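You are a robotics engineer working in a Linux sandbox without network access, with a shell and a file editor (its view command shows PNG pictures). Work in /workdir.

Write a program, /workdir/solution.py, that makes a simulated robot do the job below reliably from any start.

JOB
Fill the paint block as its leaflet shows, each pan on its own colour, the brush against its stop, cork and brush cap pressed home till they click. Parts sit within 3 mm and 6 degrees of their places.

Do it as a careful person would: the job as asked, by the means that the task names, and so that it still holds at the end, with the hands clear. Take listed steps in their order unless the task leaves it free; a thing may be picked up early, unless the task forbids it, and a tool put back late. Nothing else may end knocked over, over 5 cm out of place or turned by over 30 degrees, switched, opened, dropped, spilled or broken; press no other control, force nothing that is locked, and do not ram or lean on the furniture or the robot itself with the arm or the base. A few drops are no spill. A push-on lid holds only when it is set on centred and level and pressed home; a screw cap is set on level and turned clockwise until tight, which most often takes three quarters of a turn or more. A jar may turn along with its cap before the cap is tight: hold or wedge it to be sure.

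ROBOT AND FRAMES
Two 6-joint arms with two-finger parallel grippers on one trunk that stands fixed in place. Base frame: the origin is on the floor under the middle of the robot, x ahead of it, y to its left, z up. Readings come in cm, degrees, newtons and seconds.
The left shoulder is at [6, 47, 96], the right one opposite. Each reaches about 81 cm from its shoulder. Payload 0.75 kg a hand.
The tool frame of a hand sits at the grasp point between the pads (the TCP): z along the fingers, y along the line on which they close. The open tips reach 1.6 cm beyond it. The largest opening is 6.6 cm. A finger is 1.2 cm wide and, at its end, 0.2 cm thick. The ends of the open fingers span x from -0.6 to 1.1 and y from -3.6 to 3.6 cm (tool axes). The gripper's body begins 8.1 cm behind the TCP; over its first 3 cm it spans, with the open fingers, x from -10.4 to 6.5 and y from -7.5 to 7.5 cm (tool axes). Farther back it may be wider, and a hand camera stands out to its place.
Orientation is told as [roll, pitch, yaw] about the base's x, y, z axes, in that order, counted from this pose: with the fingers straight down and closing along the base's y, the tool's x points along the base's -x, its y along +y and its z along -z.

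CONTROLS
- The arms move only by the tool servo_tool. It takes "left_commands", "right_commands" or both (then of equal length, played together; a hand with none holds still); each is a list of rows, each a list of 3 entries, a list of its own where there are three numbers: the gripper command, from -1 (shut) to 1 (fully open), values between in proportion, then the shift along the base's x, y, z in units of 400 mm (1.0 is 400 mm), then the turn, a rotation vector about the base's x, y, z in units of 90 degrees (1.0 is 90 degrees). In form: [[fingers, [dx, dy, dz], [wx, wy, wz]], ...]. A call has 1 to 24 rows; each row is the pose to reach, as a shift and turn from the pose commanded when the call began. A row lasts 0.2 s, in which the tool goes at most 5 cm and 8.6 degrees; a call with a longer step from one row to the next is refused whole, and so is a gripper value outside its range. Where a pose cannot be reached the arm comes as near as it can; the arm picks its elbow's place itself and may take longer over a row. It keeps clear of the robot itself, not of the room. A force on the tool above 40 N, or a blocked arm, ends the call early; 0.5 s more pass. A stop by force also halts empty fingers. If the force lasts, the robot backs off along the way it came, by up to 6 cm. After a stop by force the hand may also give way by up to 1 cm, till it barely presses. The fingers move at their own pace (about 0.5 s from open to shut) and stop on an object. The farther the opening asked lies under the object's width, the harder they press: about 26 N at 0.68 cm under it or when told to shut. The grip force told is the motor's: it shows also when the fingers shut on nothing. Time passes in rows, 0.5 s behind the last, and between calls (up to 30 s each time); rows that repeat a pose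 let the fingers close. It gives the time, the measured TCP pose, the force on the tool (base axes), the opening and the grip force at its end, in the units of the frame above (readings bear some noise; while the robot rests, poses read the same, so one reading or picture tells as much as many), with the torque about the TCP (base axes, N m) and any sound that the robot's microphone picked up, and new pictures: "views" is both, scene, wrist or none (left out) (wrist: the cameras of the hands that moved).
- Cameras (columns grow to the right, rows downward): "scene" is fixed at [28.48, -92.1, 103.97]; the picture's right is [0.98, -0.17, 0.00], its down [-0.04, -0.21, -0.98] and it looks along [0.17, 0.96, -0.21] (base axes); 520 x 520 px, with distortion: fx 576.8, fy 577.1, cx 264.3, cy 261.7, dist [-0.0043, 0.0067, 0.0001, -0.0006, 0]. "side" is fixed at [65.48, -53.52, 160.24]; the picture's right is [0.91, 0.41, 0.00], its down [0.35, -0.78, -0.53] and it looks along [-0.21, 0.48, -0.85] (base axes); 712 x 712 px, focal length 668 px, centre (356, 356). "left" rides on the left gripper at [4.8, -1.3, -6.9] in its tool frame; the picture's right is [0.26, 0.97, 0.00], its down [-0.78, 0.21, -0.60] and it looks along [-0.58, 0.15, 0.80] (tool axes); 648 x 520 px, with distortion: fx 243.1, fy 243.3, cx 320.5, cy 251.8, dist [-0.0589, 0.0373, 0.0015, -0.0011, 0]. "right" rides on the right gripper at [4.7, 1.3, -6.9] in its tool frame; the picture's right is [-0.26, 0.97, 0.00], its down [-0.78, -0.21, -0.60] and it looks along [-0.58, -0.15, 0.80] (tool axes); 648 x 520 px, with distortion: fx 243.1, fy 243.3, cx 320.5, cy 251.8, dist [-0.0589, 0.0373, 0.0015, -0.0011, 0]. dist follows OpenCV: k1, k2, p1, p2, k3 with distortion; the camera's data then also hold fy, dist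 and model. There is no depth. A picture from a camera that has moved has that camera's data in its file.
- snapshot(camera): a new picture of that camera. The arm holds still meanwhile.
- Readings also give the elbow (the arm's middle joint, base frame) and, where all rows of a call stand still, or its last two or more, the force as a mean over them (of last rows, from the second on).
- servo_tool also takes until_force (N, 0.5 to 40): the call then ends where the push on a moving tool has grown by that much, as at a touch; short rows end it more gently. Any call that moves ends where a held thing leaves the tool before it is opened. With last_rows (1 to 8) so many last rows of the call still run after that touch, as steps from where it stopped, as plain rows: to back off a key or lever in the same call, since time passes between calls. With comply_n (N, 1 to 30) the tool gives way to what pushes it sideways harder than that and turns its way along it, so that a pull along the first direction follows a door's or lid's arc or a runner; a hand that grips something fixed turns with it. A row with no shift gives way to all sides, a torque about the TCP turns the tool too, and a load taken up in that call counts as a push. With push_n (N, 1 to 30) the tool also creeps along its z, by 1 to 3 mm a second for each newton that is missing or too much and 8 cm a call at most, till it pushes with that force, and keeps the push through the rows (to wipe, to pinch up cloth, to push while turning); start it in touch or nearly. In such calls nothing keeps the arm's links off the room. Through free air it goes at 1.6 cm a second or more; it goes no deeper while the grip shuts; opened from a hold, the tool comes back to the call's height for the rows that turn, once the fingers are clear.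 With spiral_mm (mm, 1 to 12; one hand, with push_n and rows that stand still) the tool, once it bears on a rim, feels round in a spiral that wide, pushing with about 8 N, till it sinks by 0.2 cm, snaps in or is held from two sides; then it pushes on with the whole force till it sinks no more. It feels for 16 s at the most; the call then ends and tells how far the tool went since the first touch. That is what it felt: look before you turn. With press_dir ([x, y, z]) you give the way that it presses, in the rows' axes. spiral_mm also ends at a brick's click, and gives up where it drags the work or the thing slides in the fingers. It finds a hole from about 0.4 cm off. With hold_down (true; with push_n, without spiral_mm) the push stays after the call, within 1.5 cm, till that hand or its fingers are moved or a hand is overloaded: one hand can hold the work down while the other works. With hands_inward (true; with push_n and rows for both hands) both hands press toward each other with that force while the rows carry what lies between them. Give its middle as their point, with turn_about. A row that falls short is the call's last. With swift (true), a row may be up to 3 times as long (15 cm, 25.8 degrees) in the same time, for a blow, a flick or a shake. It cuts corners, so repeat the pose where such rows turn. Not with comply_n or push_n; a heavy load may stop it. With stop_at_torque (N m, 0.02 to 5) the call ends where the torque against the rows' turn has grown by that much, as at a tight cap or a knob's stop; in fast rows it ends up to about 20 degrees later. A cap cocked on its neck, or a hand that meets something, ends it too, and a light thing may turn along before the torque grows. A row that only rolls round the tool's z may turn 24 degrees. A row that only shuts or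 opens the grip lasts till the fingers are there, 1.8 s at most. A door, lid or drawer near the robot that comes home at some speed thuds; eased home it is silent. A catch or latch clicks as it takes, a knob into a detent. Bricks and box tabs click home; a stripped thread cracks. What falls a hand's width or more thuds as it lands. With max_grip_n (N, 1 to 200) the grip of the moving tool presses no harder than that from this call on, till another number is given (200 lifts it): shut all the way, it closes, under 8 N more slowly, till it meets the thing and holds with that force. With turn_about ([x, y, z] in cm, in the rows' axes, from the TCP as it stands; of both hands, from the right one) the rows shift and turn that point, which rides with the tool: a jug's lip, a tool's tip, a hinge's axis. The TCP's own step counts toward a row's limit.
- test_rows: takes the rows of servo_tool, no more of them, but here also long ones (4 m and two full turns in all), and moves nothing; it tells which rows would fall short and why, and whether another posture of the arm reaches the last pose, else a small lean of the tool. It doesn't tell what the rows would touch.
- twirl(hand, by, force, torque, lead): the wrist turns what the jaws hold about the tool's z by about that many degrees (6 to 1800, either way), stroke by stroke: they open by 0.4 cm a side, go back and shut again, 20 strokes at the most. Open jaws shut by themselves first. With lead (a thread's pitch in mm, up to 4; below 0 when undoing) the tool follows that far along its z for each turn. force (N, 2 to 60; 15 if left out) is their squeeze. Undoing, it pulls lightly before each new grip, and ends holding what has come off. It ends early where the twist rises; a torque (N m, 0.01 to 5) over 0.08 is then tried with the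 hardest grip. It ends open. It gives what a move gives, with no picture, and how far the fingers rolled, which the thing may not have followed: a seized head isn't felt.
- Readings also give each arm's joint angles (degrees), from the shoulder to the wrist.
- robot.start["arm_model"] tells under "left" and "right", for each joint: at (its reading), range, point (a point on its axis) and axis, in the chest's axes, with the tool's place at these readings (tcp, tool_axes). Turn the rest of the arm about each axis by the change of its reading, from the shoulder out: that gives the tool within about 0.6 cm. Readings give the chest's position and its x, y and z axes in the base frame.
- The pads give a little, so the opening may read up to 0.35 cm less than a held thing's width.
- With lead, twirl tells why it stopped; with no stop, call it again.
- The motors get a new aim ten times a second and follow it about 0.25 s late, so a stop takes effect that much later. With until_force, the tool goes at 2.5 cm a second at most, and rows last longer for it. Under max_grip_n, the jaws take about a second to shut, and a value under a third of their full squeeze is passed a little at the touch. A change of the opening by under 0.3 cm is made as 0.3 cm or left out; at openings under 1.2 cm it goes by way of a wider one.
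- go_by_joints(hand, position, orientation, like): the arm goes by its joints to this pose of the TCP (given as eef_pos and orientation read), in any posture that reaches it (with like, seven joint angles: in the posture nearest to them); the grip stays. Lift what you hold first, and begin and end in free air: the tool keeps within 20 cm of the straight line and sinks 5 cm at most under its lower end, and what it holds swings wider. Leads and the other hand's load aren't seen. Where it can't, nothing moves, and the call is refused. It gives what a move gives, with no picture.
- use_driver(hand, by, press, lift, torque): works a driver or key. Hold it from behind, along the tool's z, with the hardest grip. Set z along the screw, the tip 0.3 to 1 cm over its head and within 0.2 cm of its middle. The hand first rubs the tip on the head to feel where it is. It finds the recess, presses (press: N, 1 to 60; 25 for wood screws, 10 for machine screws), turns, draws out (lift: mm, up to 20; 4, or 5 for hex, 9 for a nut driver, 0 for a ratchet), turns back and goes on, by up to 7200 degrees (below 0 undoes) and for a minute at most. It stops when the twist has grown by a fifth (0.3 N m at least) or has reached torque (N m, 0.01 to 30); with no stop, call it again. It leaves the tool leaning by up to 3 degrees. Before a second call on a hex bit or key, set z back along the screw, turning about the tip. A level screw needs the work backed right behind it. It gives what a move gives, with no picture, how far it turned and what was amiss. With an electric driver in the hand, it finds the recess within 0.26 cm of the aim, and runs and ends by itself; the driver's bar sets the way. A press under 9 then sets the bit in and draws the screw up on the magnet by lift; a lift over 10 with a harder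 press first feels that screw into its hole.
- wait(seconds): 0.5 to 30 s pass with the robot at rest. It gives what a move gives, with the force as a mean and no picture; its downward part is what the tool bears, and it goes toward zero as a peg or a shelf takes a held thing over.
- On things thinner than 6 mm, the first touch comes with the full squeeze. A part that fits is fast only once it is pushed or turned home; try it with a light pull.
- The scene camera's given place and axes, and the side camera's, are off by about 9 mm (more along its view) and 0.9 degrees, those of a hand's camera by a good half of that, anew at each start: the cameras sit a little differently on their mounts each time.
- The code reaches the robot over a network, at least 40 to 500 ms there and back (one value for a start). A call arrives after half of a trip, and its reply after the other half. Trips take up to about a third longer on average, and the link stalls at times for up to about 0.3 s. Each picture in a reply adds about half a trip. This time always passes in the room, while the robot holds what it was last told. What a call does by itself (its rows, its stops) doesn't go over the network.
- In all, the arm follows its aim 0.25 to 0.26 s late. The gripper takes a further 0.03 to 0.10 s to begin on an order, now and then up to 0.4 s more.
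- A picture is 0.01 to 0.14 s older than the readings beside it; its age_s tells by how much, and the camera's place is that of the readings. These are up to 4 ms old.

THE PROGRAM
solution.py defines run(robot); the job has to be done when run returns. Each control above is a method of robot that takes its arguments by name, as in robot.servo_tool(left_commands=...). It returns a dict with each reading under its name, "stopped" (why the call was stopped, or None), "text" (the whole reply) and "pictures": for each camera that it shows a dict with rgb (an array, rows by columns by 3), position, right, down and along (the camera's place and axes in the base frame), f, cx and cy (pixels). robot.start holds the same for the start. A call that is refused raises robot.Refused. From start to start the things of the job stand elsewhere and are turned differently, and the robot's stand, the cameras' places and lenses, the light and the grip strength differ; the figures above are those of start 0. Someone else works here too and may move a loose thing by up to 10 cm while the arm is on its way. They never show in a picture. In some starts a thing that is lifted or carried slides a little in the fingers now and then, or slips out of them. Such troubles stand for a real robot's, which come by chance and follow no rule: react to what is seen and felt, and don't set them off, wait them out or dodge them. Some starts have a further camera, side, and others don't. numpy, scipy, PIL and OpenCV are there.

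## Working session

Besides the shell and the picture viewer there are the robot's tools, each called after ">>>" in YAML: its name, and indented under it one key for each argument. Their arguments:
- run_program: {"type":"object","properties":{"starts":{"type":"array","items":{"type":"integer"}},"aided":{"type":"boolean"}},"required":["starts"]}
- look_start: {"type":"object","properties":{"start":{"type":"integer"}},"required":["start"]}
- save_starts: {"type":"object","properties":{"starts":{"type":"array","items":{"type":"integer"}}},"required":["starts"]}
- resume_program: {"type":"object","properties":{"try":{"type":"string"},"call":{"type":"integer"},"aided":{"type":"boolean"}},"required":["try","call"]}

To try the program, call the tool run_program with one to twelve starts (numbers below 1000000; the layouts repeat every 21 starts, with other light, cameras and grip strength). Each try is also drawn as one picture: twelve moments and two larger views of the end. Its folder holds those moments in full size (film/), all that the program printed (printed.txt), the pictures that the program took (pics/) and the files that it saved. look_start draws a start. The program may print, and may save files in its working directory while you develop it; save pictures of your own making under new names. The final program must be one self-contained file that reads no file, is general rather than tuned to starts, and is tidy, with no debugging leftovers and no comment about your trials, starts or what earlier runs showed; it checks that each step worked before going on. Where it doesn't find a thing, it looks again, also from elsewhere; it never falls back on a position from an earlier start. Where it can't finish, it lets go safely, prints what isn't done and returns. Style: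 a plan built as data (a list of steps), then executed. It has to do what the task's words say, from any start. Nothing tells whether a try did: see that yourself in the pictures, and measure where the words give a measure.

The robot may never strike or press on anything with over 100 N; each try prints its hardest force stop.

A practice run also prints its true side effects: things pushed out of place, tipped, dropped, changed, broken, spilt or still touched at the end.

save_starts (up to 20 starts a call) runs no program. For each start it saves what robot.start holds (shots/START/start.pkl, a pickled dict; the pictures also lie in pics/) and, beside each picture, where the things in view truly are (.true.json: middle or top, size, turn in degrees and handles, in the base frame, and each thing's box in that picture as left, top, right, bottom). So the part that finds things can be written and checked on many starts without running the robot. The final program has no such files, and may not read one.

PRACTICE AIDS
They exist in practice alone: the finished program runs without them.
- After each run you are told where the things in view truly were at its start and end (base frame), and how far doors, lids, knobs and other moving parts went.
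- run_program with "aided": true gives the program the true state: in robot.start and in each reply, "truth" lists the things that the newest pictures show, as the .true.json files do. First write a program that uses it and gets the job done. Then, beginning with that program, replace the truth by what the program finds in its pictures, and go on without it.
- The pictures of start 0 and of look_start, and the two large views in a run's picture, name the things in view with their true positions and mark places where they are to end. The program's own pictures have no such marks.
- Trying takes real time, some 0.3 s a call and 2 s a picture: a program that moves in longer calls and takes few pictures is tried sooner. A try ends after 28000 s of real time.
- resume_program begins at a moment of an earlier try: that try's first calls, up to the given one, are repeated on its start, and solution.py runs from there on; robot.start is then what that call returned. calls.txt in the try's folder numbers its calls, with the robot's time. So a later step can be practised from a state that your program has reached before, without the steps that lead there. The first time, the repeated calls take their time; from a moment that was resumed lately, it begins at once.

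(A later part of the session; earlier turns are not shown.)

View /workdir/a.png

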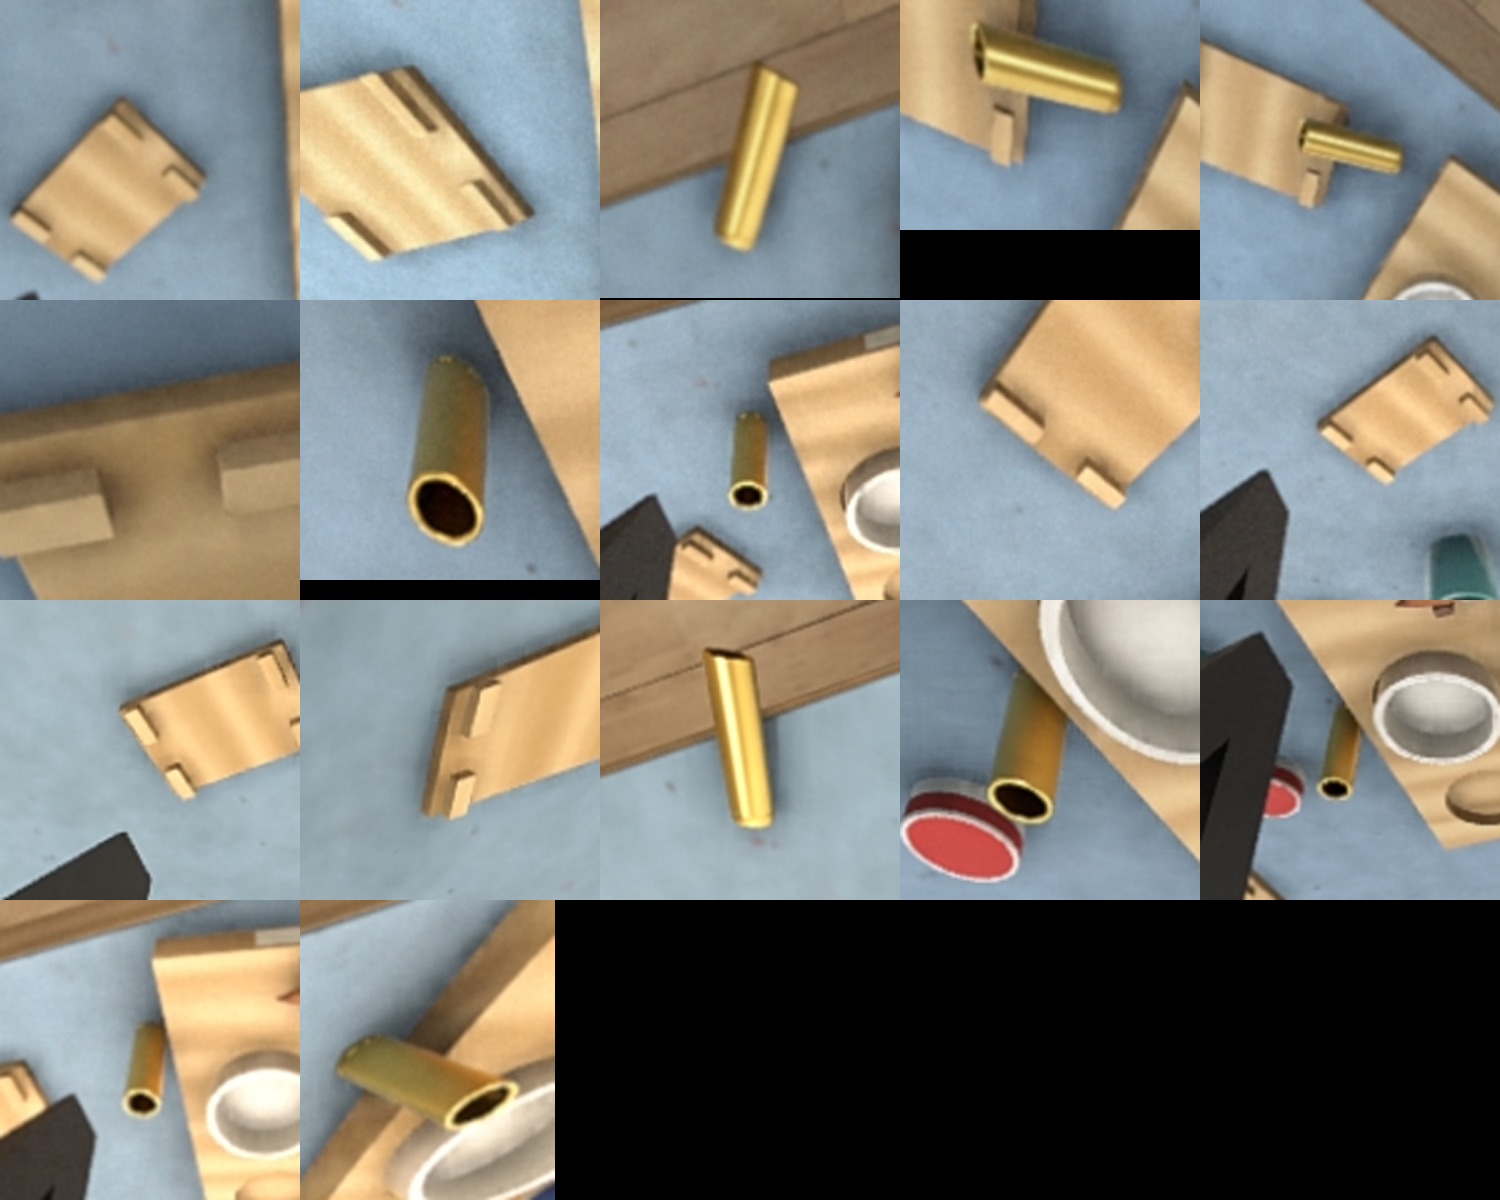

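```bash
cd /workdir && wc -l src/*.py && cat src/f_finding.py
```

```text
    91 src/a_geometry.py
    48 src/b_kit.py
   312 src/c_vision.py
   253 src/d_arm.py
    86 src/e_sight.py
   245 src/f_finding.py
    90 src/fb_fallen.py
   112 src/g_bench.py
   340 src/h_scene.py
   374 src/i_hands.py
   143 src/j_block.py
   280 src/k_job.py
    46 src/l_run.py
  2420 total
# ---------------------------------------------------------------- finding things on the table

BENCH_LOW, BENCH_HIGH = np.array([34.0, -62.0]), np.array([84.0, 48.0])


def hue(colours):
    return np.log((colours[..., :2] + 1) / (colours[..., 2:] + 1))


def spot_block(view):
    """The middle and the yaw (to a half turn) of the best block-sized patch of bare wood in a picture."""
    step = 0.5
    picture, seen = view.from_above(BENCH_LOW, BENCH_HIGH, TABLE + BLOCK_HEIGHT, step)
    warmth = (hue(picture) - hue(view.arm.cloth))[..., 0]
    wooden = (np.clip((warmth - 0.44) / 0.12, -1, 1) * seen).astype(np.float32)
    cells = np.stack(np.meshgrid(*[np.arange(-32, 33) * step] * 2, indexing="ij"), -1)
    best = []
    for yaw in np.radians(np.arange(0, 180, 6)):
        beyond = (abs(cells @ turn(UP * yaw)[:2, :2]) - BLOCK_HALF).max(-1)
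        merit = cv2.filter2D(wooden, -1, 1.0 * (beyond < 0) - 0.7 * ((beyond > 0) & (beyond < 2.5)),
                             borderType=cv2.BORDER_CONSTANT)
        cell = np.unravel_index(merit.argmax(), merit.shape)
        best.append((merit[cell], *(BENCH_LOW + step * np.array(cell)), yaw))
    return np.array(max(best)[1:])


def fit_block(view, block, filled=(), mask=None, slack=1.0):
    """The block's outline fitted to a picture, looked for within `slack` cm of where it is thought to be."""
    def outline(eye):
        return block_outline(eye, filled)

    expected = inv(view.pose) @ block
    table, rough = outline(inv(expected)[:3, 3]), slack > 1.5
    poses = np.vstack([swept(expected @ flat(0, 0, 0, yaw), expected[:3, :2], [slack] * 2, [slack / 7] * 2)
                       for yaw in np.radians([-8, -4, 0, 4, 8] if rough else [0])])
    start = best_of(view, poses, table, mask, 2.5 if rough else 1.5)
    return Fit(view, outline, start, spread_of(np.eye(3), [2] * 3, [5] * 3),
               [12, 10, 8, 6, 4, 3, 2, 2] if rough else [5, 4, 3, 2, 2], mask=mask)


def search_block(views, filled=()):
    """The picture and the fit that show the block best, or None."""
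    found = []
    for view in views:
        place = spot_block(view)
        for quarter in range(4):
            fit = fit_block(view, block_at(place + (0, 0, quarter * np.pi / 2)), filled, slack=2.0)
            if fit.loose_share > 0.85 and fit.sought > 180 and tilt(view.pose @ fit.pose) < 0.25:
                found.append((fit.sought * fit.share ** 4, view, fit))
    return max(found, key=lambda entry: entry[0])[1:] if found else None


def place_of(pose):
    return np.array([pose[0, 3], pose[1, 3], heading(pose[:3, 0])])


def table_colours(view):
    picture, seen = view.from_above(BENCH_LOW, BENCH_HIGH - (20, 0), TABLE, 0.5)
    return picture[seen & (picture[..., 2] > 70)]


def commonest_colour(views):
    """The cloth's colour in one camera's pictures of the table, which tells that camera's cast."""
    colours = np.vstack([table_colours(view) for view in views])[::20]
    return colours[(norm(hue(colours)[:, None] - hue(colours), axis=-1) < 0.04).sum(1).argmax()]


def cloth_colour(view, usual):
    """The cloth's colour in a picture, which tells its exposure; `usual` if too little of it shows."""
    colours = table_colours(view)
    like = norm(hue(colours) - hue(usual), axis=1) < 0.06
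    return np.median(colours[like], axis=0) if like.sum() > 100 else usual


def colour_gap(seen, name, cloth, shadow=1.0):
    """How far colours lie from one of the kit's, in usual amounts, allowing for light and shade."""
    shades = np.geomspace(shadow * DARKEST.get(name, 0.8), BRIGHTEST.get(name, 1.15), 10)[:, None]
    expected = np.log(np.minimum(shades * COLOURS[name] * cloth / CLOTH, 255) + 20).astype(np.float32)
    seen = np.log(np.asarray(seen, np.float32) + 20)
    squares = (seen ** 2).sum(-1)[..., None] - 2 * seen @ expected.T + (expected ** 2).sum(1)
    return np.sqrt(np.maximum(squares.min(-1), 0)) / 0.12


def read_colours(view):
    """Gives a picture its cloth's colour and a mask of the bare cloth."""
    view.cloth = view.arm.cloth = cloth_colour(view, view.arm.cloth)
    view.bare = (colour_gap(view.smooth, "cloth", view.cloth) < 0.75).astype(np.uint8)


def spot_part(view, name, height, colour=None, on_wood=False):
    """Poses on the table at which a patch has the part's shape and its main colour or this one, the best first."""
    step, (radius, length) = 0.25, SIZES[name]
    low = np.maximum(BENCH_LOW, view.pose[:2, 3] - 30)
    high = np.minimum(BENCH_HIGH, view.pose[:2, 3] + 34)
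    picture, seen = view.from_above(low, high, height + (0 if name in RODS else length), step)
    gaps = colour_gap(picture, colour or next(iter(patches(name))), view.cloth)
    like = (np.exp(-gaps ** 2 / 2) * seen).astype(np.float32)
    if on_wood and name == "cap":                       # brightly lit wood is much like brass, but less yellow
        tints = (picture + 5) * CLOTH / view.cloth
        like *= np.interp(tints @ YELLOWER / tints.sum(-1), (0.265, 0.29), (0.3, 1))
    cells = np.stack(np.meshgrid(*[np.arange(-26, 27) * step] * 2, indexing="ij"), -1)
    yaws = np.radians(np.arange(0, 180, 10)) if name in RODS else [0.0]
    merits = []
    for yaw in yaws:
        if name in RODS:
            beyond = (abs(cells @ turn(UP * yaw)[:2, :2]) - (min(length / 2, 4.5), radius)).max(-1)
        else:
            beyond = norm(cells, axis=-1) - radius + 0.15
        inside, around = beyond < 0, (beyond > 0.5) & (beyond < 1.3)
        merits.append(cv2.filter2D(like, -1, inside / inside.sum() - around / around.sum(),
                                   borderType=cv2.BORDER_CONSTANT))
    merits, poses = np.array(merits), []
    for _ in range(3):
        k, i, j = np.unravel_index(merits.argmax(), merits.shape)
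        if merits[k, i, j] > 0.15:
            pose = flat(low[0] + step * i, low[1] + step * j, height, yaws[k])
            poses += [pose @ flat(0, 0, 0, end) @ flat(1.8, 0, 0) for end in (0, np.pi)] if name in BRUSHES else [pose]
        merits[:, max(i - 12, 0):i + 13, max(j - 12, 0):j + 13] = 0
    return poses


def fit_part(view, name, pose, shifts, turns, sweep, axes=None, outline=None):
    """A part fitted near `pose`. It may shift and turn along and about `axes` (its own if left out)."""
    outline = outline or (lambda eye: part_outline(name, eye))
    view = view.tints() if name in RODS else view
    expected = inv(view.pose) @ pose
    axes = expected[:3, :3] if axes is None else view.pose[:3, :3].T @ axes
    yaws = np.radians([-6, -3, 0, 3, 6]) if name in RODS and turns[2] > 3 else [0]
    steps = np.maximum(np.array(sweep) / 9, 0.1)
    poses = np.vstack([swept(expected @ flat(0, 0, 0, yaw), axes, sweep, steps) for yaw in yaws])
    start = best_of(view, poses, outline(inv(expected)[:3, 3]))
    fit = Fit(view, outline, expected, spread_of(axes, shifts, turns), [4, 3, 2, 2], start)
    fit.world = view.pose @ fit.pose
    return fit


def strip(start, end):
    """Points along a rod."""
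    return np.array([[x, y, 0] for x in np.linspace(start, end, 8) for y in (-0.15, 0, 0.15)])


def patches(name):
    """Points of a part that show one colour, by the colour's name."""
    radius, height = SIZES[name]
    if name == "brush":
        return {"brush": strip(-5.3, 2.3), "ferrule": strip(3.2, 3.8), "bristles": strip(4.6, 5.3)}
    if name == CAPPED:
        return {"brush": strip(-5.3, 2.3), "cap": strip(3.2, 6.4)}
    if name == "cap":
        return {"cap": strip(-1.5, 1.5)}
    radii = [radius - 0.15] * 2 if name == "dish" else [0.35 * radius, 0.65 * radius]
    return {name: np.vstack([ring(12) * r for r in radii]) + height * UP}


def colour_at(view, points):
    pixels = view.pixels(points)
    shown = view.clear(pixels)
    return np.median(sample(view.rgb, pixels)[shown], axis=0) if shown.mean() > 0.3 else None


def colour_merit(view, name, pose):
    """How well the picture shows the part's colours at this pose, from 0 to 1."""
    gaps = []
    for patch, points in patches(name).items():
        colour = colour_at(view, carry(pose, points))
        gaps.append(2.0 if colour is None else colour_gap(colour, patch, view.cloth) * LENIENCE.get(patch, 1.0))
    return float(np.exp(-np.sum(np.square(gaps)) / 5))


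def body_points(name, margin=0.0):
    """Points that span a part, in its own frame."""
    radius, length = SIZES[name]
    if name in RODS:
        hoop = (radius + margin) * ring(8)[:, [2, 0, 1]]
        return np.vstack([hoop + x * AHEAD for x in np.linspace(-1, 1, int(length)) * (length / 2 + margin)])
    return np.vstack([(radius + margin) * ring(12) + z * UP for z in (0, length + margin)])


def bare_around(view, name, pose):
    """The share of bare cloth in a band round a part's image."""
    inner, outer = [view.cover([carry(inv(view.pose) @ pose, body_points(name, margin))], 0) for margin in (0.3, 0.9)]
    band = (outer > inner) & (view.hidden == 0)
    return view.bare[band].mean() if band.any() else 0.0


def fit_lying(view, name, pose, sweep):
    """A part fitted as it stands or lies, with a merit from 0 to 1."""
    height, doubt = LYING.get(name, (0.0, 0.15))
    pose = flat(*pose[:2, 3], TABLE + height, heading(pose[:3, 0]))
    fit = fit_part(view, name, pose, [1, 1, doubt], [0.01, 1, 6] if name in RODS else [1, 1, 0.01], [sweep, sweep, 0])
    fit.merit = fit.share * min(1.0, fit.shown / 0.85) * colour_merit(view, name, fit.world)
    if fit.merit > 0.1:
        too_little, enough = {"brush": (-0.06, 0.24), "cap": (0.3, 0.9)}.get(name, (-0.17, 0.68))
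        fit.merit *= np.interp(bare_around(view, name, fit.world), (too_little, enough), (0, 1))
    return fit


def fit_seated(view, name, pose):
    """A part fitted as it sits on the block, perhaps aslant, with a merit from 0 to 1."""
    if name in RODS:
        fits = [fit_part(view, name, pose, [0.6, 0.4, 0.3], [0.01, 3, 4], [1.2 * k, 0.8 * k, 0]) for k in (0.25, 1)]
    else:
        fits = [fit_part(view, name, pose, [0.3] * 3, [10, 10, 0.01], [0.8 * k] * 3,
                         outline=lambda eye: round_outline(name, eye, sunk=True)) for k in (0.25, 1)]
    fit = max(fits, key=lambda fit: fit.share)
    fit.merit = fit.share * colour_merit(view, name, fit.world)
    return fit


def is_home(miss):
    return norm(miss[:2, 3]) < 0.3 and abs(miss[2, 3]) < 0.25 and tilt(miss) < np.radians(4)


def shows_mouth(view, pose):
    """Whether the end of the cap at its -x, which faces the camera, is dark inside."""
    face = colour_at(view, carry(pose, 0.25 * ring(8)[:, [2, 0, 1]] + CAP_MOUTH))
    side = colour_at(view, carry(pose, strip(-1.5, 1.5)))
    if face is None or side is None:
        raise Trouble("the cap's end is hidden")
    return face.sum() < 0.17 * side.sum()


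def shows(view, name, pose):
    """Whether a picture should show a part at this pose, whole and near enough."""
    points = carry(pose, np.vstack(list(patches(name).values())))
    return view.clear(view.pixels(points)).all() and norm(pose[:3, 3] - view.pose[:3, 3]) < 40


def find_parts(views, names, vacant):
    """Poses of the named parts that these pictures show, at places which `vacant` allows."""
    sites, poses, merits = [], {}, {}
    for name in names:
        height, sweep = TABLE + LYING.get(name, [0.0])[0], {"pot": 2.0, "dish": 1.2, "brush": 1.2}.get(name, 0.7)
        fits = [fit_lying(view, name, pose, sweep) for view in views
                for pose in spot_part(view, name, height) if vacant(name, pose[:3, 3])]
        for fit in sorted(fits, key=lambda fit: -fit.merit)[:10]:
            site = next((k for k, point in enumerate(sites) if norm(point - fit.world[:2, 3]) < 2), len(sites))
            if fit.merit < 0.25 or (name, site) in poses or not vacant(name, fit.world[:3, 3]):
                continue
            sites[site:site + 1] = [fit.world[:2, 3]]
            others = [fit_lying(view, name, fit.world, 1.0).merit for view in views if shows(view, name, fit.world)]
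            best = sorted(others + [fit.merit], reverse=True)[:4]
            poses[name, site], merits[name, site] = fit.world, np.sum(best) / (len(best) + 0.5)
    table = np.array([[merits.get((name, site), 0.0) for site in range(len(sites) + 1)] for name in names], ndmin=2)
    return {names[i]: poses[names[i], site] for i, site in zip(*linear_sum_assignment(-table)) if table[i, site] > 0.25}
```

```bash
cd /workdir && cat src/h_scene.py && cat src/g_bench.py
```

```text
# ---------------------------------------------------------------- keeping track of the table

BLOCK_BODY = box_corners((*-BLOCK_HALF, -BLOCK_HEIGHT), (*BLOCK_HALF, 0))
BLOCK_TOP = np.array(list(product(np.arange(-8.5, 9), np.arange(-6.5, 7), [0])))

# Where each hand looks over the table from (x, y, lean in degrees), and where it waits.
LOOKOUTS = {"left": [(39, 28, 10), (50, 28, 30), (49, 6, 30), (39, 6, 10)],
            "right": [(39, -36, 10), (50, -36, 30), (49, -10, 30), (39, -10, 10)]}
PARKING = {"left": (30, 36, 92), "right": (30, -36, 92)}
DROOP = {"pot": 2.2, "cap": 1.5}                        # room under the parts that can hang far out of the fingers
PERCHES = {"cap": (0.65, 1.5, 2.25, 3.1), "brush": (2.25, 3.1), CAPPED: (2.25, 3.1)}   # likely heights on the block


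class Scene:
    """What is known of the table, and the arms' ways of looking at it and moving over it."""

    def __init__(self, robot):
        self.arms = self.left, self.right = [Arm(robot, side) for side in LOOKOUTS]
        self.survey = self.bench = None
        self.station = None                             # the place that the block has been drawn to
        self.mouth_known = False                        # whether the cap's pose has its ends the right way round
        self.loose = {}                                 # poses of the parts that lie about
        self.lost = {}                                  # last poses of the parts that are not where they were
        self.seated = set()                             # names of the parts that are home
        self.stuck = set()                              # names of the parts that could not be set aside

    @property
    def block(self):
        return self.survey.block

    def home(self, name):
        return self.block @ HOMES[name]

    def bodies(self, names=SIZES):
        poses = dict({name: self.home(name) for name in self.seated}, **self.loose)
        return [carry(pose, body_points(name)) for name, pose in poses.items() if name in names]

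    def relief(self, *without):
        """The heights of all things over the table, leaving out the named ones."""
        if self.bench is None:
            return np.full(MAP.shape[:2], 2 * CLUTTER, np.float32)
        bodies, clutter = self.bodies(set(SIZES) - set(without)), self.bench.clutter
        if "block" not in without:
            bodies += [carry(self.block, body) for body in [BLOCK_BODY] + FITTINGS]
        hemmed_in = set(without) & set(self.loose) & (self.stuck | {"brush"})
        if hemmed_in:
            clutter = clutter & (grown(relief_of(self.bodies(hemmed_in)), 4.0) == 0)
        return np.maximum(np.maximum(self.bench.leaflet, clutter * np.float32(CLUTTER)), relief_of(bodies))

    def on_block(self, point, margin=0.0):
        return (abs(carry(inv(self.block), point)[:2]) < BLOCK_HALF + margin).all()

    def by_block(self, name, point, margin=0.0):
        """Whether a part at this point lies on the block or, if it is the cap, near enough to lean on it."""
        return self.on_block(point, margin + 2.6 * (name == "cap"))

    # ------------------------------------------------------------ moving

    def park(self, arm):
        if not arm.parked:
            point = np.array(PARKING[arm.side], float)
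            self.travel(arm, tool_at(point, arm.bearing(point), 0.15), alone=False)
            arm.parked = True

    def travel(self, arm, goal, alone=True, look=False):
        """Up, across and down to a pose, as low as the things on the way allow. The other arm leaves first."""
        if alone:
            self.park(self.right if arm is self.left else self.left)
        relief, start = grown(self.relief(), 0.8), arm.pose
        if norm(gap(start, goal)[:2]) > 5:
            relief = np.maximum(relief, CLUTTER)
        points = hand_points(arm.reading("grip_width") if arm.part else max(arm.width, arm.reading("grip_width")))
        if arm.part:
            body, down = carry(arm.held, body_points(arm.part)), -goal[2, :3] * DROOP.get(arm.part, 0)
            points = np.vstack([points, body, body + down])
        final = arm.chain.posture(goal)
        for level in np.arange(min(start[2, 3], goal[2, 3]), TABLE + 26, 0.75):
            ends = [arm.within_reach(shifted(pose, UP * (level - pose[2, 3]))) if level > pose[2, 3] else pose
                    for pose in (start, goal)]
            first, last = arm.joints_for(ends[0], arm.joints), arm.joints_for(ends[1], final)
            first = arm.joints if ends[0] is start else first
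            if first is None or last is None:
                continue
            across = np.linspace(first, last, 2 + int(abs(last - first).max() / np.radians(1.2)))
            if headroom(relief, np.array([arm.pose_at(joints) for joints in across]), points).min() > 0.7:
                up = [] if ends[0] is start else arm.line(ends[0], 1.2) + [first]
                down = [] if ends[1] is goal else [last] + arm.line(goal, 1.2, last)
                steps = np.ceil((abs(last - first) / np.radians([3.5, 4, 6, 7, 7, 7])).max())
                ease = np.linspace(0, 1, int(steps) + 3)[1:, None]
                across = list(first + (last - first) * (ease + 3 * ease ** 2 - 2 * ease ** 3) / 2)
                return arm.follow(up + across + down, rest=2 if look else 1, look=look)
        raise Trouble(f"the {arm.side} arm has no free way there")

    def view_from(self, arm, point, distance, lean=15, swerve=0):
        """Goes to where the hand's camera sees a point from about this far and this side, and takes a picture."""
        ways = list(product(range(0, 55, 5), range(-45, 46, 15), distance + np.arange(0, 17, 4)))
        tools = np.array([tool_at(point, arm.bearing(point) + np.radians(side), np.radians(pitch))
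                          @ frame(origin=(-1, 0, -back)) for pitch, side, back in ways])
        costs = abs(np.array(ways) - (lean, swerve, distance)) @ (1, 0.5, 10)
        best = cheapest(arm, tools, costs, grown(self.relief(), 1.0) + 1, OPEN)[1]
        if best is None:
            raise Trouble(f"the {arm.side} hand can't get a look there")
        self.travel(arm, tools[best], look=True)
        return hand_view(arm)

    def nearest_arm(self, point):
        return min(self.arms, key=lambda arm: norm(point - arm.chain.shoulder))

    # ------------------------------------------------------------ looking

    def overview(self, arm, shift=(0, 0, 0)):
        """Pictures of the arm's half of the table."""
        views = []
        arm.width = arm.width if arm.part else OPEN
        for x, y, lean in LOOKOUTS[arm.side]:
            tools = (tool_at(np.add((x, y, TABLE + 14.5), shift), 0, pitch) for pitch in np.radians(range(lean, 60, 2)))
            self.travel(arm, next(tool for tool in tools if arm.spare(tool) > 0), look=True)
            if arm.mount is arm.drawn_mount:
                mount, share = find_mount(arm, View(arm.reply["pictures"][arm.side]))
                arm.mount = mount if share > 0.7 else arm.mount
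            views.append(hand_view(arm))
        arm.cloth = commonest_colour(views)
        return views

    def look_over(self):
        """Finds the block, learns the arms' errors from it, finds the parts and maps the table."""
        if self.loose or self.lost or self.seated:
            return
        for arm in self.arms:
            arm.errors = np.zeros_like(arm.errors)
        views = self.overview(self.left) + self.overview(self.right)
        found = search_block(views)
        if found is None:
            views += self.overview(self.right, (-4, 8, 2)) + self.overview(self.left, (-4, -8, 2))
            found = search_block(views)
        if found is None:
            raise Trouble("the block is not in sight")
        self.survey = Survey(self.arms, place_of(found[0].pose @ found[1].pose))
        self.survey.update(*found)
        for view in views:
            if view is not found[0]:
                self.learn_from(view)
        self.map_table(views)
        for arm in (self.right, self.left):
            for distance, lean, swerve in ((15, 10, 0), (11, 30, 30), (10, 10, -30), (12, 30, -15)):
                views.append(self.view_from(arm, self.block[:3, 3], distance, lean, swerve))
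                if not self.learn_from(views[-1]):
                    raise Trouble("the block has moved")
        self.map_table(views)
        self.loose = find_parts(views, PARTS, lambda name, point: not self.on_block(point))
        self.lost = {name: None for name in PARTS if name not in self.loose}
        self.map_table(views)

    def look_again(self):
        """Finds the parts on the table and maps it anew."""
        if self.loose and not any(arm.part for arm in self.arms):
            views = self.overview(self.left) + self.overview(self.right)
            for name in [name for name, pose in self.loose.items() if not self.on_block(pose[:3, 3])]:
                self.lose(name)
            self.recognise(views)
            self.map_table(views)

    def learn_from(self, view):
        """Corrects the arm's errors by the block in a picture. Tells whether the block shows there."""
        settle(view)
        fit = fit_block(view, self.block, slack=2.0)
        if fit.share < 0.85:
            place = np.r_[spot_block(view)[:2], self.survey.place[2]]
            if norm(place - self.survey.place) < 8:
                fit = fit_block(view, block_at(place), slack=2.0)
        if fit.share > 0.85 and fit.sought > 160 and not self.survey.update(view, fit):
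            raise Trouble("the block has moved")
        return fit.loose_share > 0.8

    def map_table(self, views):
        for view in views:
            settle(view)
            read_colours(view)
        self.bench = Bench(views, [carry(self.block, BLOCK_BODY)] + self.bodies(set(PARTS) - {"brush"}))

    def hiding(self, view):
        """A mask of the parts that may hide some of the block."""
        arm, bodies = view.arm, self.bodies({"pot", "cork", *RODS} & self.seated)
        bodies += [carry(pose, body_points(name, 0.4)) for name, pose in self.loose.items()
                   if self.on_block(pose[:3, 3])]
        if arm.part:
            bodies.append(carry(view.tool @ arm.held, body_points(arm.part, 0.3)))
        return view.cover([carry(inv(view.pose), body) for body in bodies])

    def track_block(self, view, slack=1.0):
        """Follows the block in a picture. Gives its pose as seen from there, or None if it doesn't show."""
        fit = fit_block(view, self.block, self.seated, self.hiding(view), slack)
        if fit.sought < 45 * slack ** 2 or fit.loose_share < 0.7 or tilt(view.pose @ fit.pose) > 0.12:
            return None
        if not (self.survey.update(view, fit, 0.3 * slack ** 2) or self.survey.update(view, fit, 3.0)):
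            return None
        expected, spread = inv(view.pose) @ self.block, np.diag([0.25] * 3 + [0.012] * 3) ** 2
        return view.pose @ nudged(expected, spread @ inv(spread + 4 * fit.covariance) @ gap(expected, fit.pose))

    def find_block(self, arm):
        """Looks for the block around where it was, then all over the table."""
        def pictures():
            for distance, swerve in ((15, 0), (19, 30), (19, -30)):
                yield [self.view_from(arm, self.block[:3, 3], distance, 20, swerve)]
            for each in self.arms:
                yield self.overview(each)

        for views in pictures():
            if self.track_block(views[0], slack=2.0) is not None:
                return
            found = search_block(views, self.seated)
            if found:
                self.survey.place = place_of(found[0].pose @ found[1].pose)
                self.survey.loosen(3.0)
                if self.survey.update(*found):
                    return
        raise Trouble("the block is not in sight")

    def look(self, arm):
        """Takes in the picture of the arm's last reply: where the block is, and whether any part has gone."""
        view = hand_view(arm)
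        view.block = self.track_block(view)
        read_colours(view)
        pixels = view.pixels(carry(self.block, BLOCK_TOP))
        if view.block is None and sample(view.bare, pixels)[view.clear(pixels)].sum() > 12:
            raise Trouble("the block has moved")
        for name, pose in list(self.loose.items()):
            if shows(view, name, pose) and not self.on_block(pose[:3, 3], 3.0):
                image = view.cover([carry(inv(view.pose) @ pose, body_points(name, 0.3))], 0) > view.hidden
                if view.bare[image].mean() > 0.9:
                    self.lose(name)
        return view

    def lose(self, name):
        self.lost[name] = self.loose.pop(name)

    def unseat(self, name):
        self.seated.remove(name)
        self.loose[name] = self.home(name)

    def taken(self, name, point):
        """Whether what lies at this point must be something else than a lost part."""
        last, others = self.lost[name], [*self.loose.values(), *map(self.home, self.seated)]
        foreign = last is not None and norm(point[:2] - last[:2, 3]) > 13 and self.bench.clutter[cells(point)]
        occupied = any(norm(point[:2] - pose[:2, 3]) < 2 for pose in others)
        return foreign or occupied or self.bench.leaflet[cells(point)] > 2

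    def fit_on_block(self, view, name, pose):
        """A part fitted as it lies on the block. The cap may lean on its edge or lie in the dish."""
        if name != "cap":
            return fit_seated(view, name, pose)
        floor = relief_of([carry(self.block, BLOCK_BODY)] + self.bodies(set(SIZES) - set(RODS)))
        floor[norm(MAP - self.home("dish")[:3, 3], axis=-1) < 2.1] = DISH_FLOOR
        return fit_perched(view, pose, floor)

    def find_on_block(self, views, name):
        """The pose of a lost part that has come to lie on the block or against it, or None."""
        def near(pose):
            return pose is not None and self.by_block(name, pose[:3, 3], 1.0)

        def apart(pose, other):
            x, y, z = carry(inv(self.home(other)), pose[:3, 3])
            return norm((max(x - 2.8, 0) if other in BRUSHES else x, y, z)) > 0.9

        def agreement(fit):
            others = [self.fit_on_block(view, name, fit.world) for view in views if shows(view, name, fit.world)]
            return np.mean([fit.merit] + [other.merit - norm(gap(fit.world, other.world)[:3]) for other in others])

        fits = []
        for view in views:
            poses = [pose for height in PERCHES.get(name, (1.1, 2.2))
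                     for pose in spot_part(view, name, TABLE + height, on_wood=True)]
            fits += [self.fit_on_block(view, name, pose) for pose in [self.lost[name]] + poses if near(pose)]
        fits = [fit for fit in fits if min(fit.shown, fit.loose_share) > 0.8 and fit.merit > 0.45
                and near(fit.world) and all(apart(fit.world, other) for other in self.seated)]
        return max(fits, key=agreement).world if fits else None

    def recognise(self, views):
        """Looks for the lost parts in these pictures."""
        def vacant(name, point):
            return not (self.by_block(name, point) or self.taken(name, point))

        for view in views:
            read_colours(view)
        found = find_parts(views, list(self.lost), vacant)
        for name in list(self.lost):
            pose = found[name] if name in found else self.find_on_block(views, name)
            if name in found and name not in RODS and fallen(views, name, self.floor_under(pose[:3, 3])) is not None:
                continue
            if pose is not None:
                self.loose[name] = pose
                self.mouth_known &= name != "cap"
                del self.lost[name]

    def floor_under(self, point):
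        return np.r_[point[:2], TABLE + BLOCK_HEIGHT * self.on_block(point)]

    def find_fallen(self, views, name):
        """The pose of a lost round part that has fallen over, as two closer pictures show it; else None."""
        points = [self.floor_under(pose[:3, 3]) for view in views for colour in outer_colours(name)
                  for pose in spot_part(view, name, TABLE, colour)]
        fits = [fit_resting(views, name, point) for k, point in enumerate(points)
                if all(norm(point - other) > 1.5 for other in points[:k])]
        fits = [(merit, middle(name, pose)) for merit, pose in fits if merit > 0.5]
        points = [point for _, point in sorted(fits, key=lambda fit: -fit[0]) if not self.taken(name, point)]
        if not points:
            return None
        arm, close = self.nearest_arm(points[0]), []
        arm.width = OPEN
        for swerve in (-45, 45):
            self.view_from(arm, points[0], 8, 25, swerve)
            close.append(self.look(arm))
        self.recognise(close)
        return fallen(close, name, self.floor_under(points[0])) if name in self.lost else None

    def search(self):
        """Looks for lost parts around where they were, then all over the table.

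        Gives the name and the pose of one that has fallen over, or None when all are found.
        """
        def pictures():
            for pose in [pose for pose in self.lost.values() if pose is not None]:
                arm = self.nearest_arm(pose[:3, 3])
                arm.width = OPEN
                yield [self.view_from(arm, pose[:3, 3] + along(arm.bearing(pose[:3, 3])) * ahead, 15, lean)
                       for ahead, lean in ((2, 25), (-4, 5))]
            for shift in ((0, 0, 0), (-5, 7, -3)):
                for arm in sorted(self.arms, key=lambda arm: arm.parked):
                    yield self.overview(arm, shift)

        for views in pictures() if self.lost else ():
            self.recognise(views)
            for name in [name for name in self.lost if name not in RODS]:
                pose = self.find_fallen(views, name) if name in self.lost else None
                if pose is not None:
                    return name, pose
            if not self.lost:
                return None
        if self.lost:
            raise Trouble(f"not in sight: {', '.join(self.lost)}")
# ---------------------------------------------------------------- a map of the table

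CELL = 0.25
MAP_LOW, MAP_HIGH = np.array([20.0, -70.0]), np.array([92.0, 56.0])
MAP = np.stack(np.meshgrid(*map(np.arange, MAP_LOW, MAP_HIGH, [CELL] * 2), [TABLE], indexing="ij"), -1)[:, :, 0]
CLUTTER = 2.5                                           # the height taken for whatever is not known
LEAFLET_WIDTH, LEAFLET_SLOPE = 42.0, 2.3


def cells(points):
    index = np.clip(np.rint((points[..., :2] - MAP_LOW) / CELL), 0, np.array(MAP.shape[:2]) - 1).astype(np.int32)
    return index[..., 0], index[..., 1]


def disc(radius):
    return cv2.getStructuringElement(cv2.MORPH_ELLIPSE, (2 * round(radius / CELL) + 1,) * 2)


def grown(layer, radius):
    return cv2.dilate(layer.astype(np.float32), disc(radius))


def room_in(free):
    """How far each cell is from the nearest one that is not free."""
    return cv2.distanceTransform(free.astype(np.uint8), cv2.DIST_L2, 5) * CELL


def relief_of(bodies):
    """The heights over the table of convex bodies, each given by points that span it."""
    heights = np.zeros(MAP.shape[:2], np.float32)
    for points in sorted(bodies, key=lambda points: points[:, 2].max()):
        outline = cv2.convexHull(np.stack(cells(points)[::-1], -1))
        cv2.fillConvexPoly(heights, outline, float(points[:, 2].max() - TABLE))
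    return heights


def headroom(relief, tools, points):
    """How far the lowest of a hand's points stays above a relief, for each of the tool's poses."""
    world = points @ np.swapaxes(tools[..., :3, :3], -1, -2) + tools[..., None, :3, 3]
    return (world[..., 2] - TABLE - relief[cells(world)]).min(-1)


def paper_white(colours, cloth):
    ratios = np.log((colours + 1) / np.minimum(COLOURS["dish"] * cloth / CLOTH, 255))
    return (np.ptp(ratios, axis=-1) < 0.12) & (ratios.mean(-1) > -0.45)


def leaflet_relief(paper):
    """The heights of the leaflets that stand where the map shows wide patches of paper.

    A whole one hides a stretch of the table that is wider than itself, so it is cut to the width of its foot.
    """
    _, labels, stats, _ = cv2.connectedComponentsWithStats(
        cv2.morphologyEx(paper.astype(np.uint8), cv2.MORPH_OPEN, disc(0.5)))
    heights = np.zeros(paper.shape, np.float32)
    for label in 1 + np.flatnonzero(stats[1:, cv2.CC_STAT_WIDTH] * CELL > 12):
        depth = np.maximum.accumulate((labels == label) & (MAP[..., 0] > 50)).cumsum(0) * CELL
        foot = np.flatnonzero(depth[-1] > np.median(depth[-1, (labels == label).any(0)]) - 2.0)
        if np.ptp(foot) * CELL > LEAFLET_WIDTH:
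            depth[:, :foot[0]] = depth[:, foot[-1] + 1:] = 0
        np.maximum(heights, depth * LEAFLET_SLOPE, out=heights)
    return heights


class Bench:
    """Where the table's cloth is free of everything but the kit, and how high the other things stand."""

    def __init__(self, views, kit):
        seen, bare, white = np.zeros((3,) + MAP.shape[:2])
        for view in views:
            pixels = view.pixels(MAP)
            shown = view.clear(pixels) & (norm(MAP - view.pose[:3, 3], axis=-1) < 48)
            seen += shown
            bare += shown * sample(view.bare.astype(np.float32), pixels)
            open_to_view = view.clear(pixels, view.cover([carry(inv(view.pose), body) for body in kit]))
            white += shown * open_to_view * paper_white(sample(view.smooth, pixels), view.cloth)
        kit = relief_of(kit)
        self.leaflet = leaflet_relief((white > 0.4 * seen) & (grown(kit, 0.5) == 0))
        cloth = (bare > 0.3 * seen) | (grown(kit, 1.5) > 0) | (grown(kit, 3.0) > CLUTTER)
        self.cloth = (cv2.morphologyEx(cloth.astype(np.uint8), cv2.MORPH_CLOSE, disc(0.75)) > 0) & (self.leaflet == 0)
        self.front = np.percentile(MAP[..., 0][bare > 0.5 * seen + 0.5], 1)
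        self.cloth &= MAP[..., 0] > self.front
        self.clutter = ~self.cloth & (MAP[..., 0] > self.front + 1.5)


def hand_points(opening, margin=0.0):
    """Points on the fingers, the gripper's body and its cameras, in the tool's frame."""
    points = []
    for rise in (0, 0.4, 0.8, 1.3, 2, 3, 4.5, 6.5):
        xs = np.linspace(-0.24 - 0.35 * rise - margin, 0.76 + 0.2 * rise + margin, 4)
        ys = opening / 2 + np.array([0, 0.25 + 0.42 * rise + margin])
        points += [(x, side * y, TIP[2] - rise) for x in xs for y in ys for side in (-1, 1)]
    points += [(x, y, -7.8 + margin) for x in (-3.5, 0, 3.5) for y in np.linspace(-7.5, 7.5, 7)]
    points += [(x, y, z + margin) for y in (-2.5, 0, 2.5)
               for x, z in ((-10.7 - margin, -11), (-10.7 - margin, -7.8), (-7, -7.8), (5.3, -6.2), (6.5, -7.8))]
    return np.array(points)


def crowding(tools, relief, opening):
    """A cost for each of the tool's poses that grows as the hand comes near other things; endless if they touch."""
    return sum(np.where(headroom(relief, tools, hand_points(opening, margin)) < -0.3, cost, 0.0)
               for margin, cost in ((0.2, np.inf), (0.55, 12.0), (1.0, 4.0)))


def cheapest(arm, tools, costs, relief, opening, reserve=0.0):
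    """Of these poses of the tool, the cheapest that the arm reaches with its hand clear: its cost and index."""
    spare = arm.spare(tools)
    costs = costs + 30 * np.maximum(0.2 - spare, 0) + crowding(tools, relief, opening)
    costs = np.where(spare > reserve, costs, np.inf)
    reached = (k for k in np.argsort(costs) if costs[k] < np.inf and arm.joints_for(tools[k]) is not None)
    best = next(reached, None)
    return (np.inf, None) if best is None else (costs[best], best)
```

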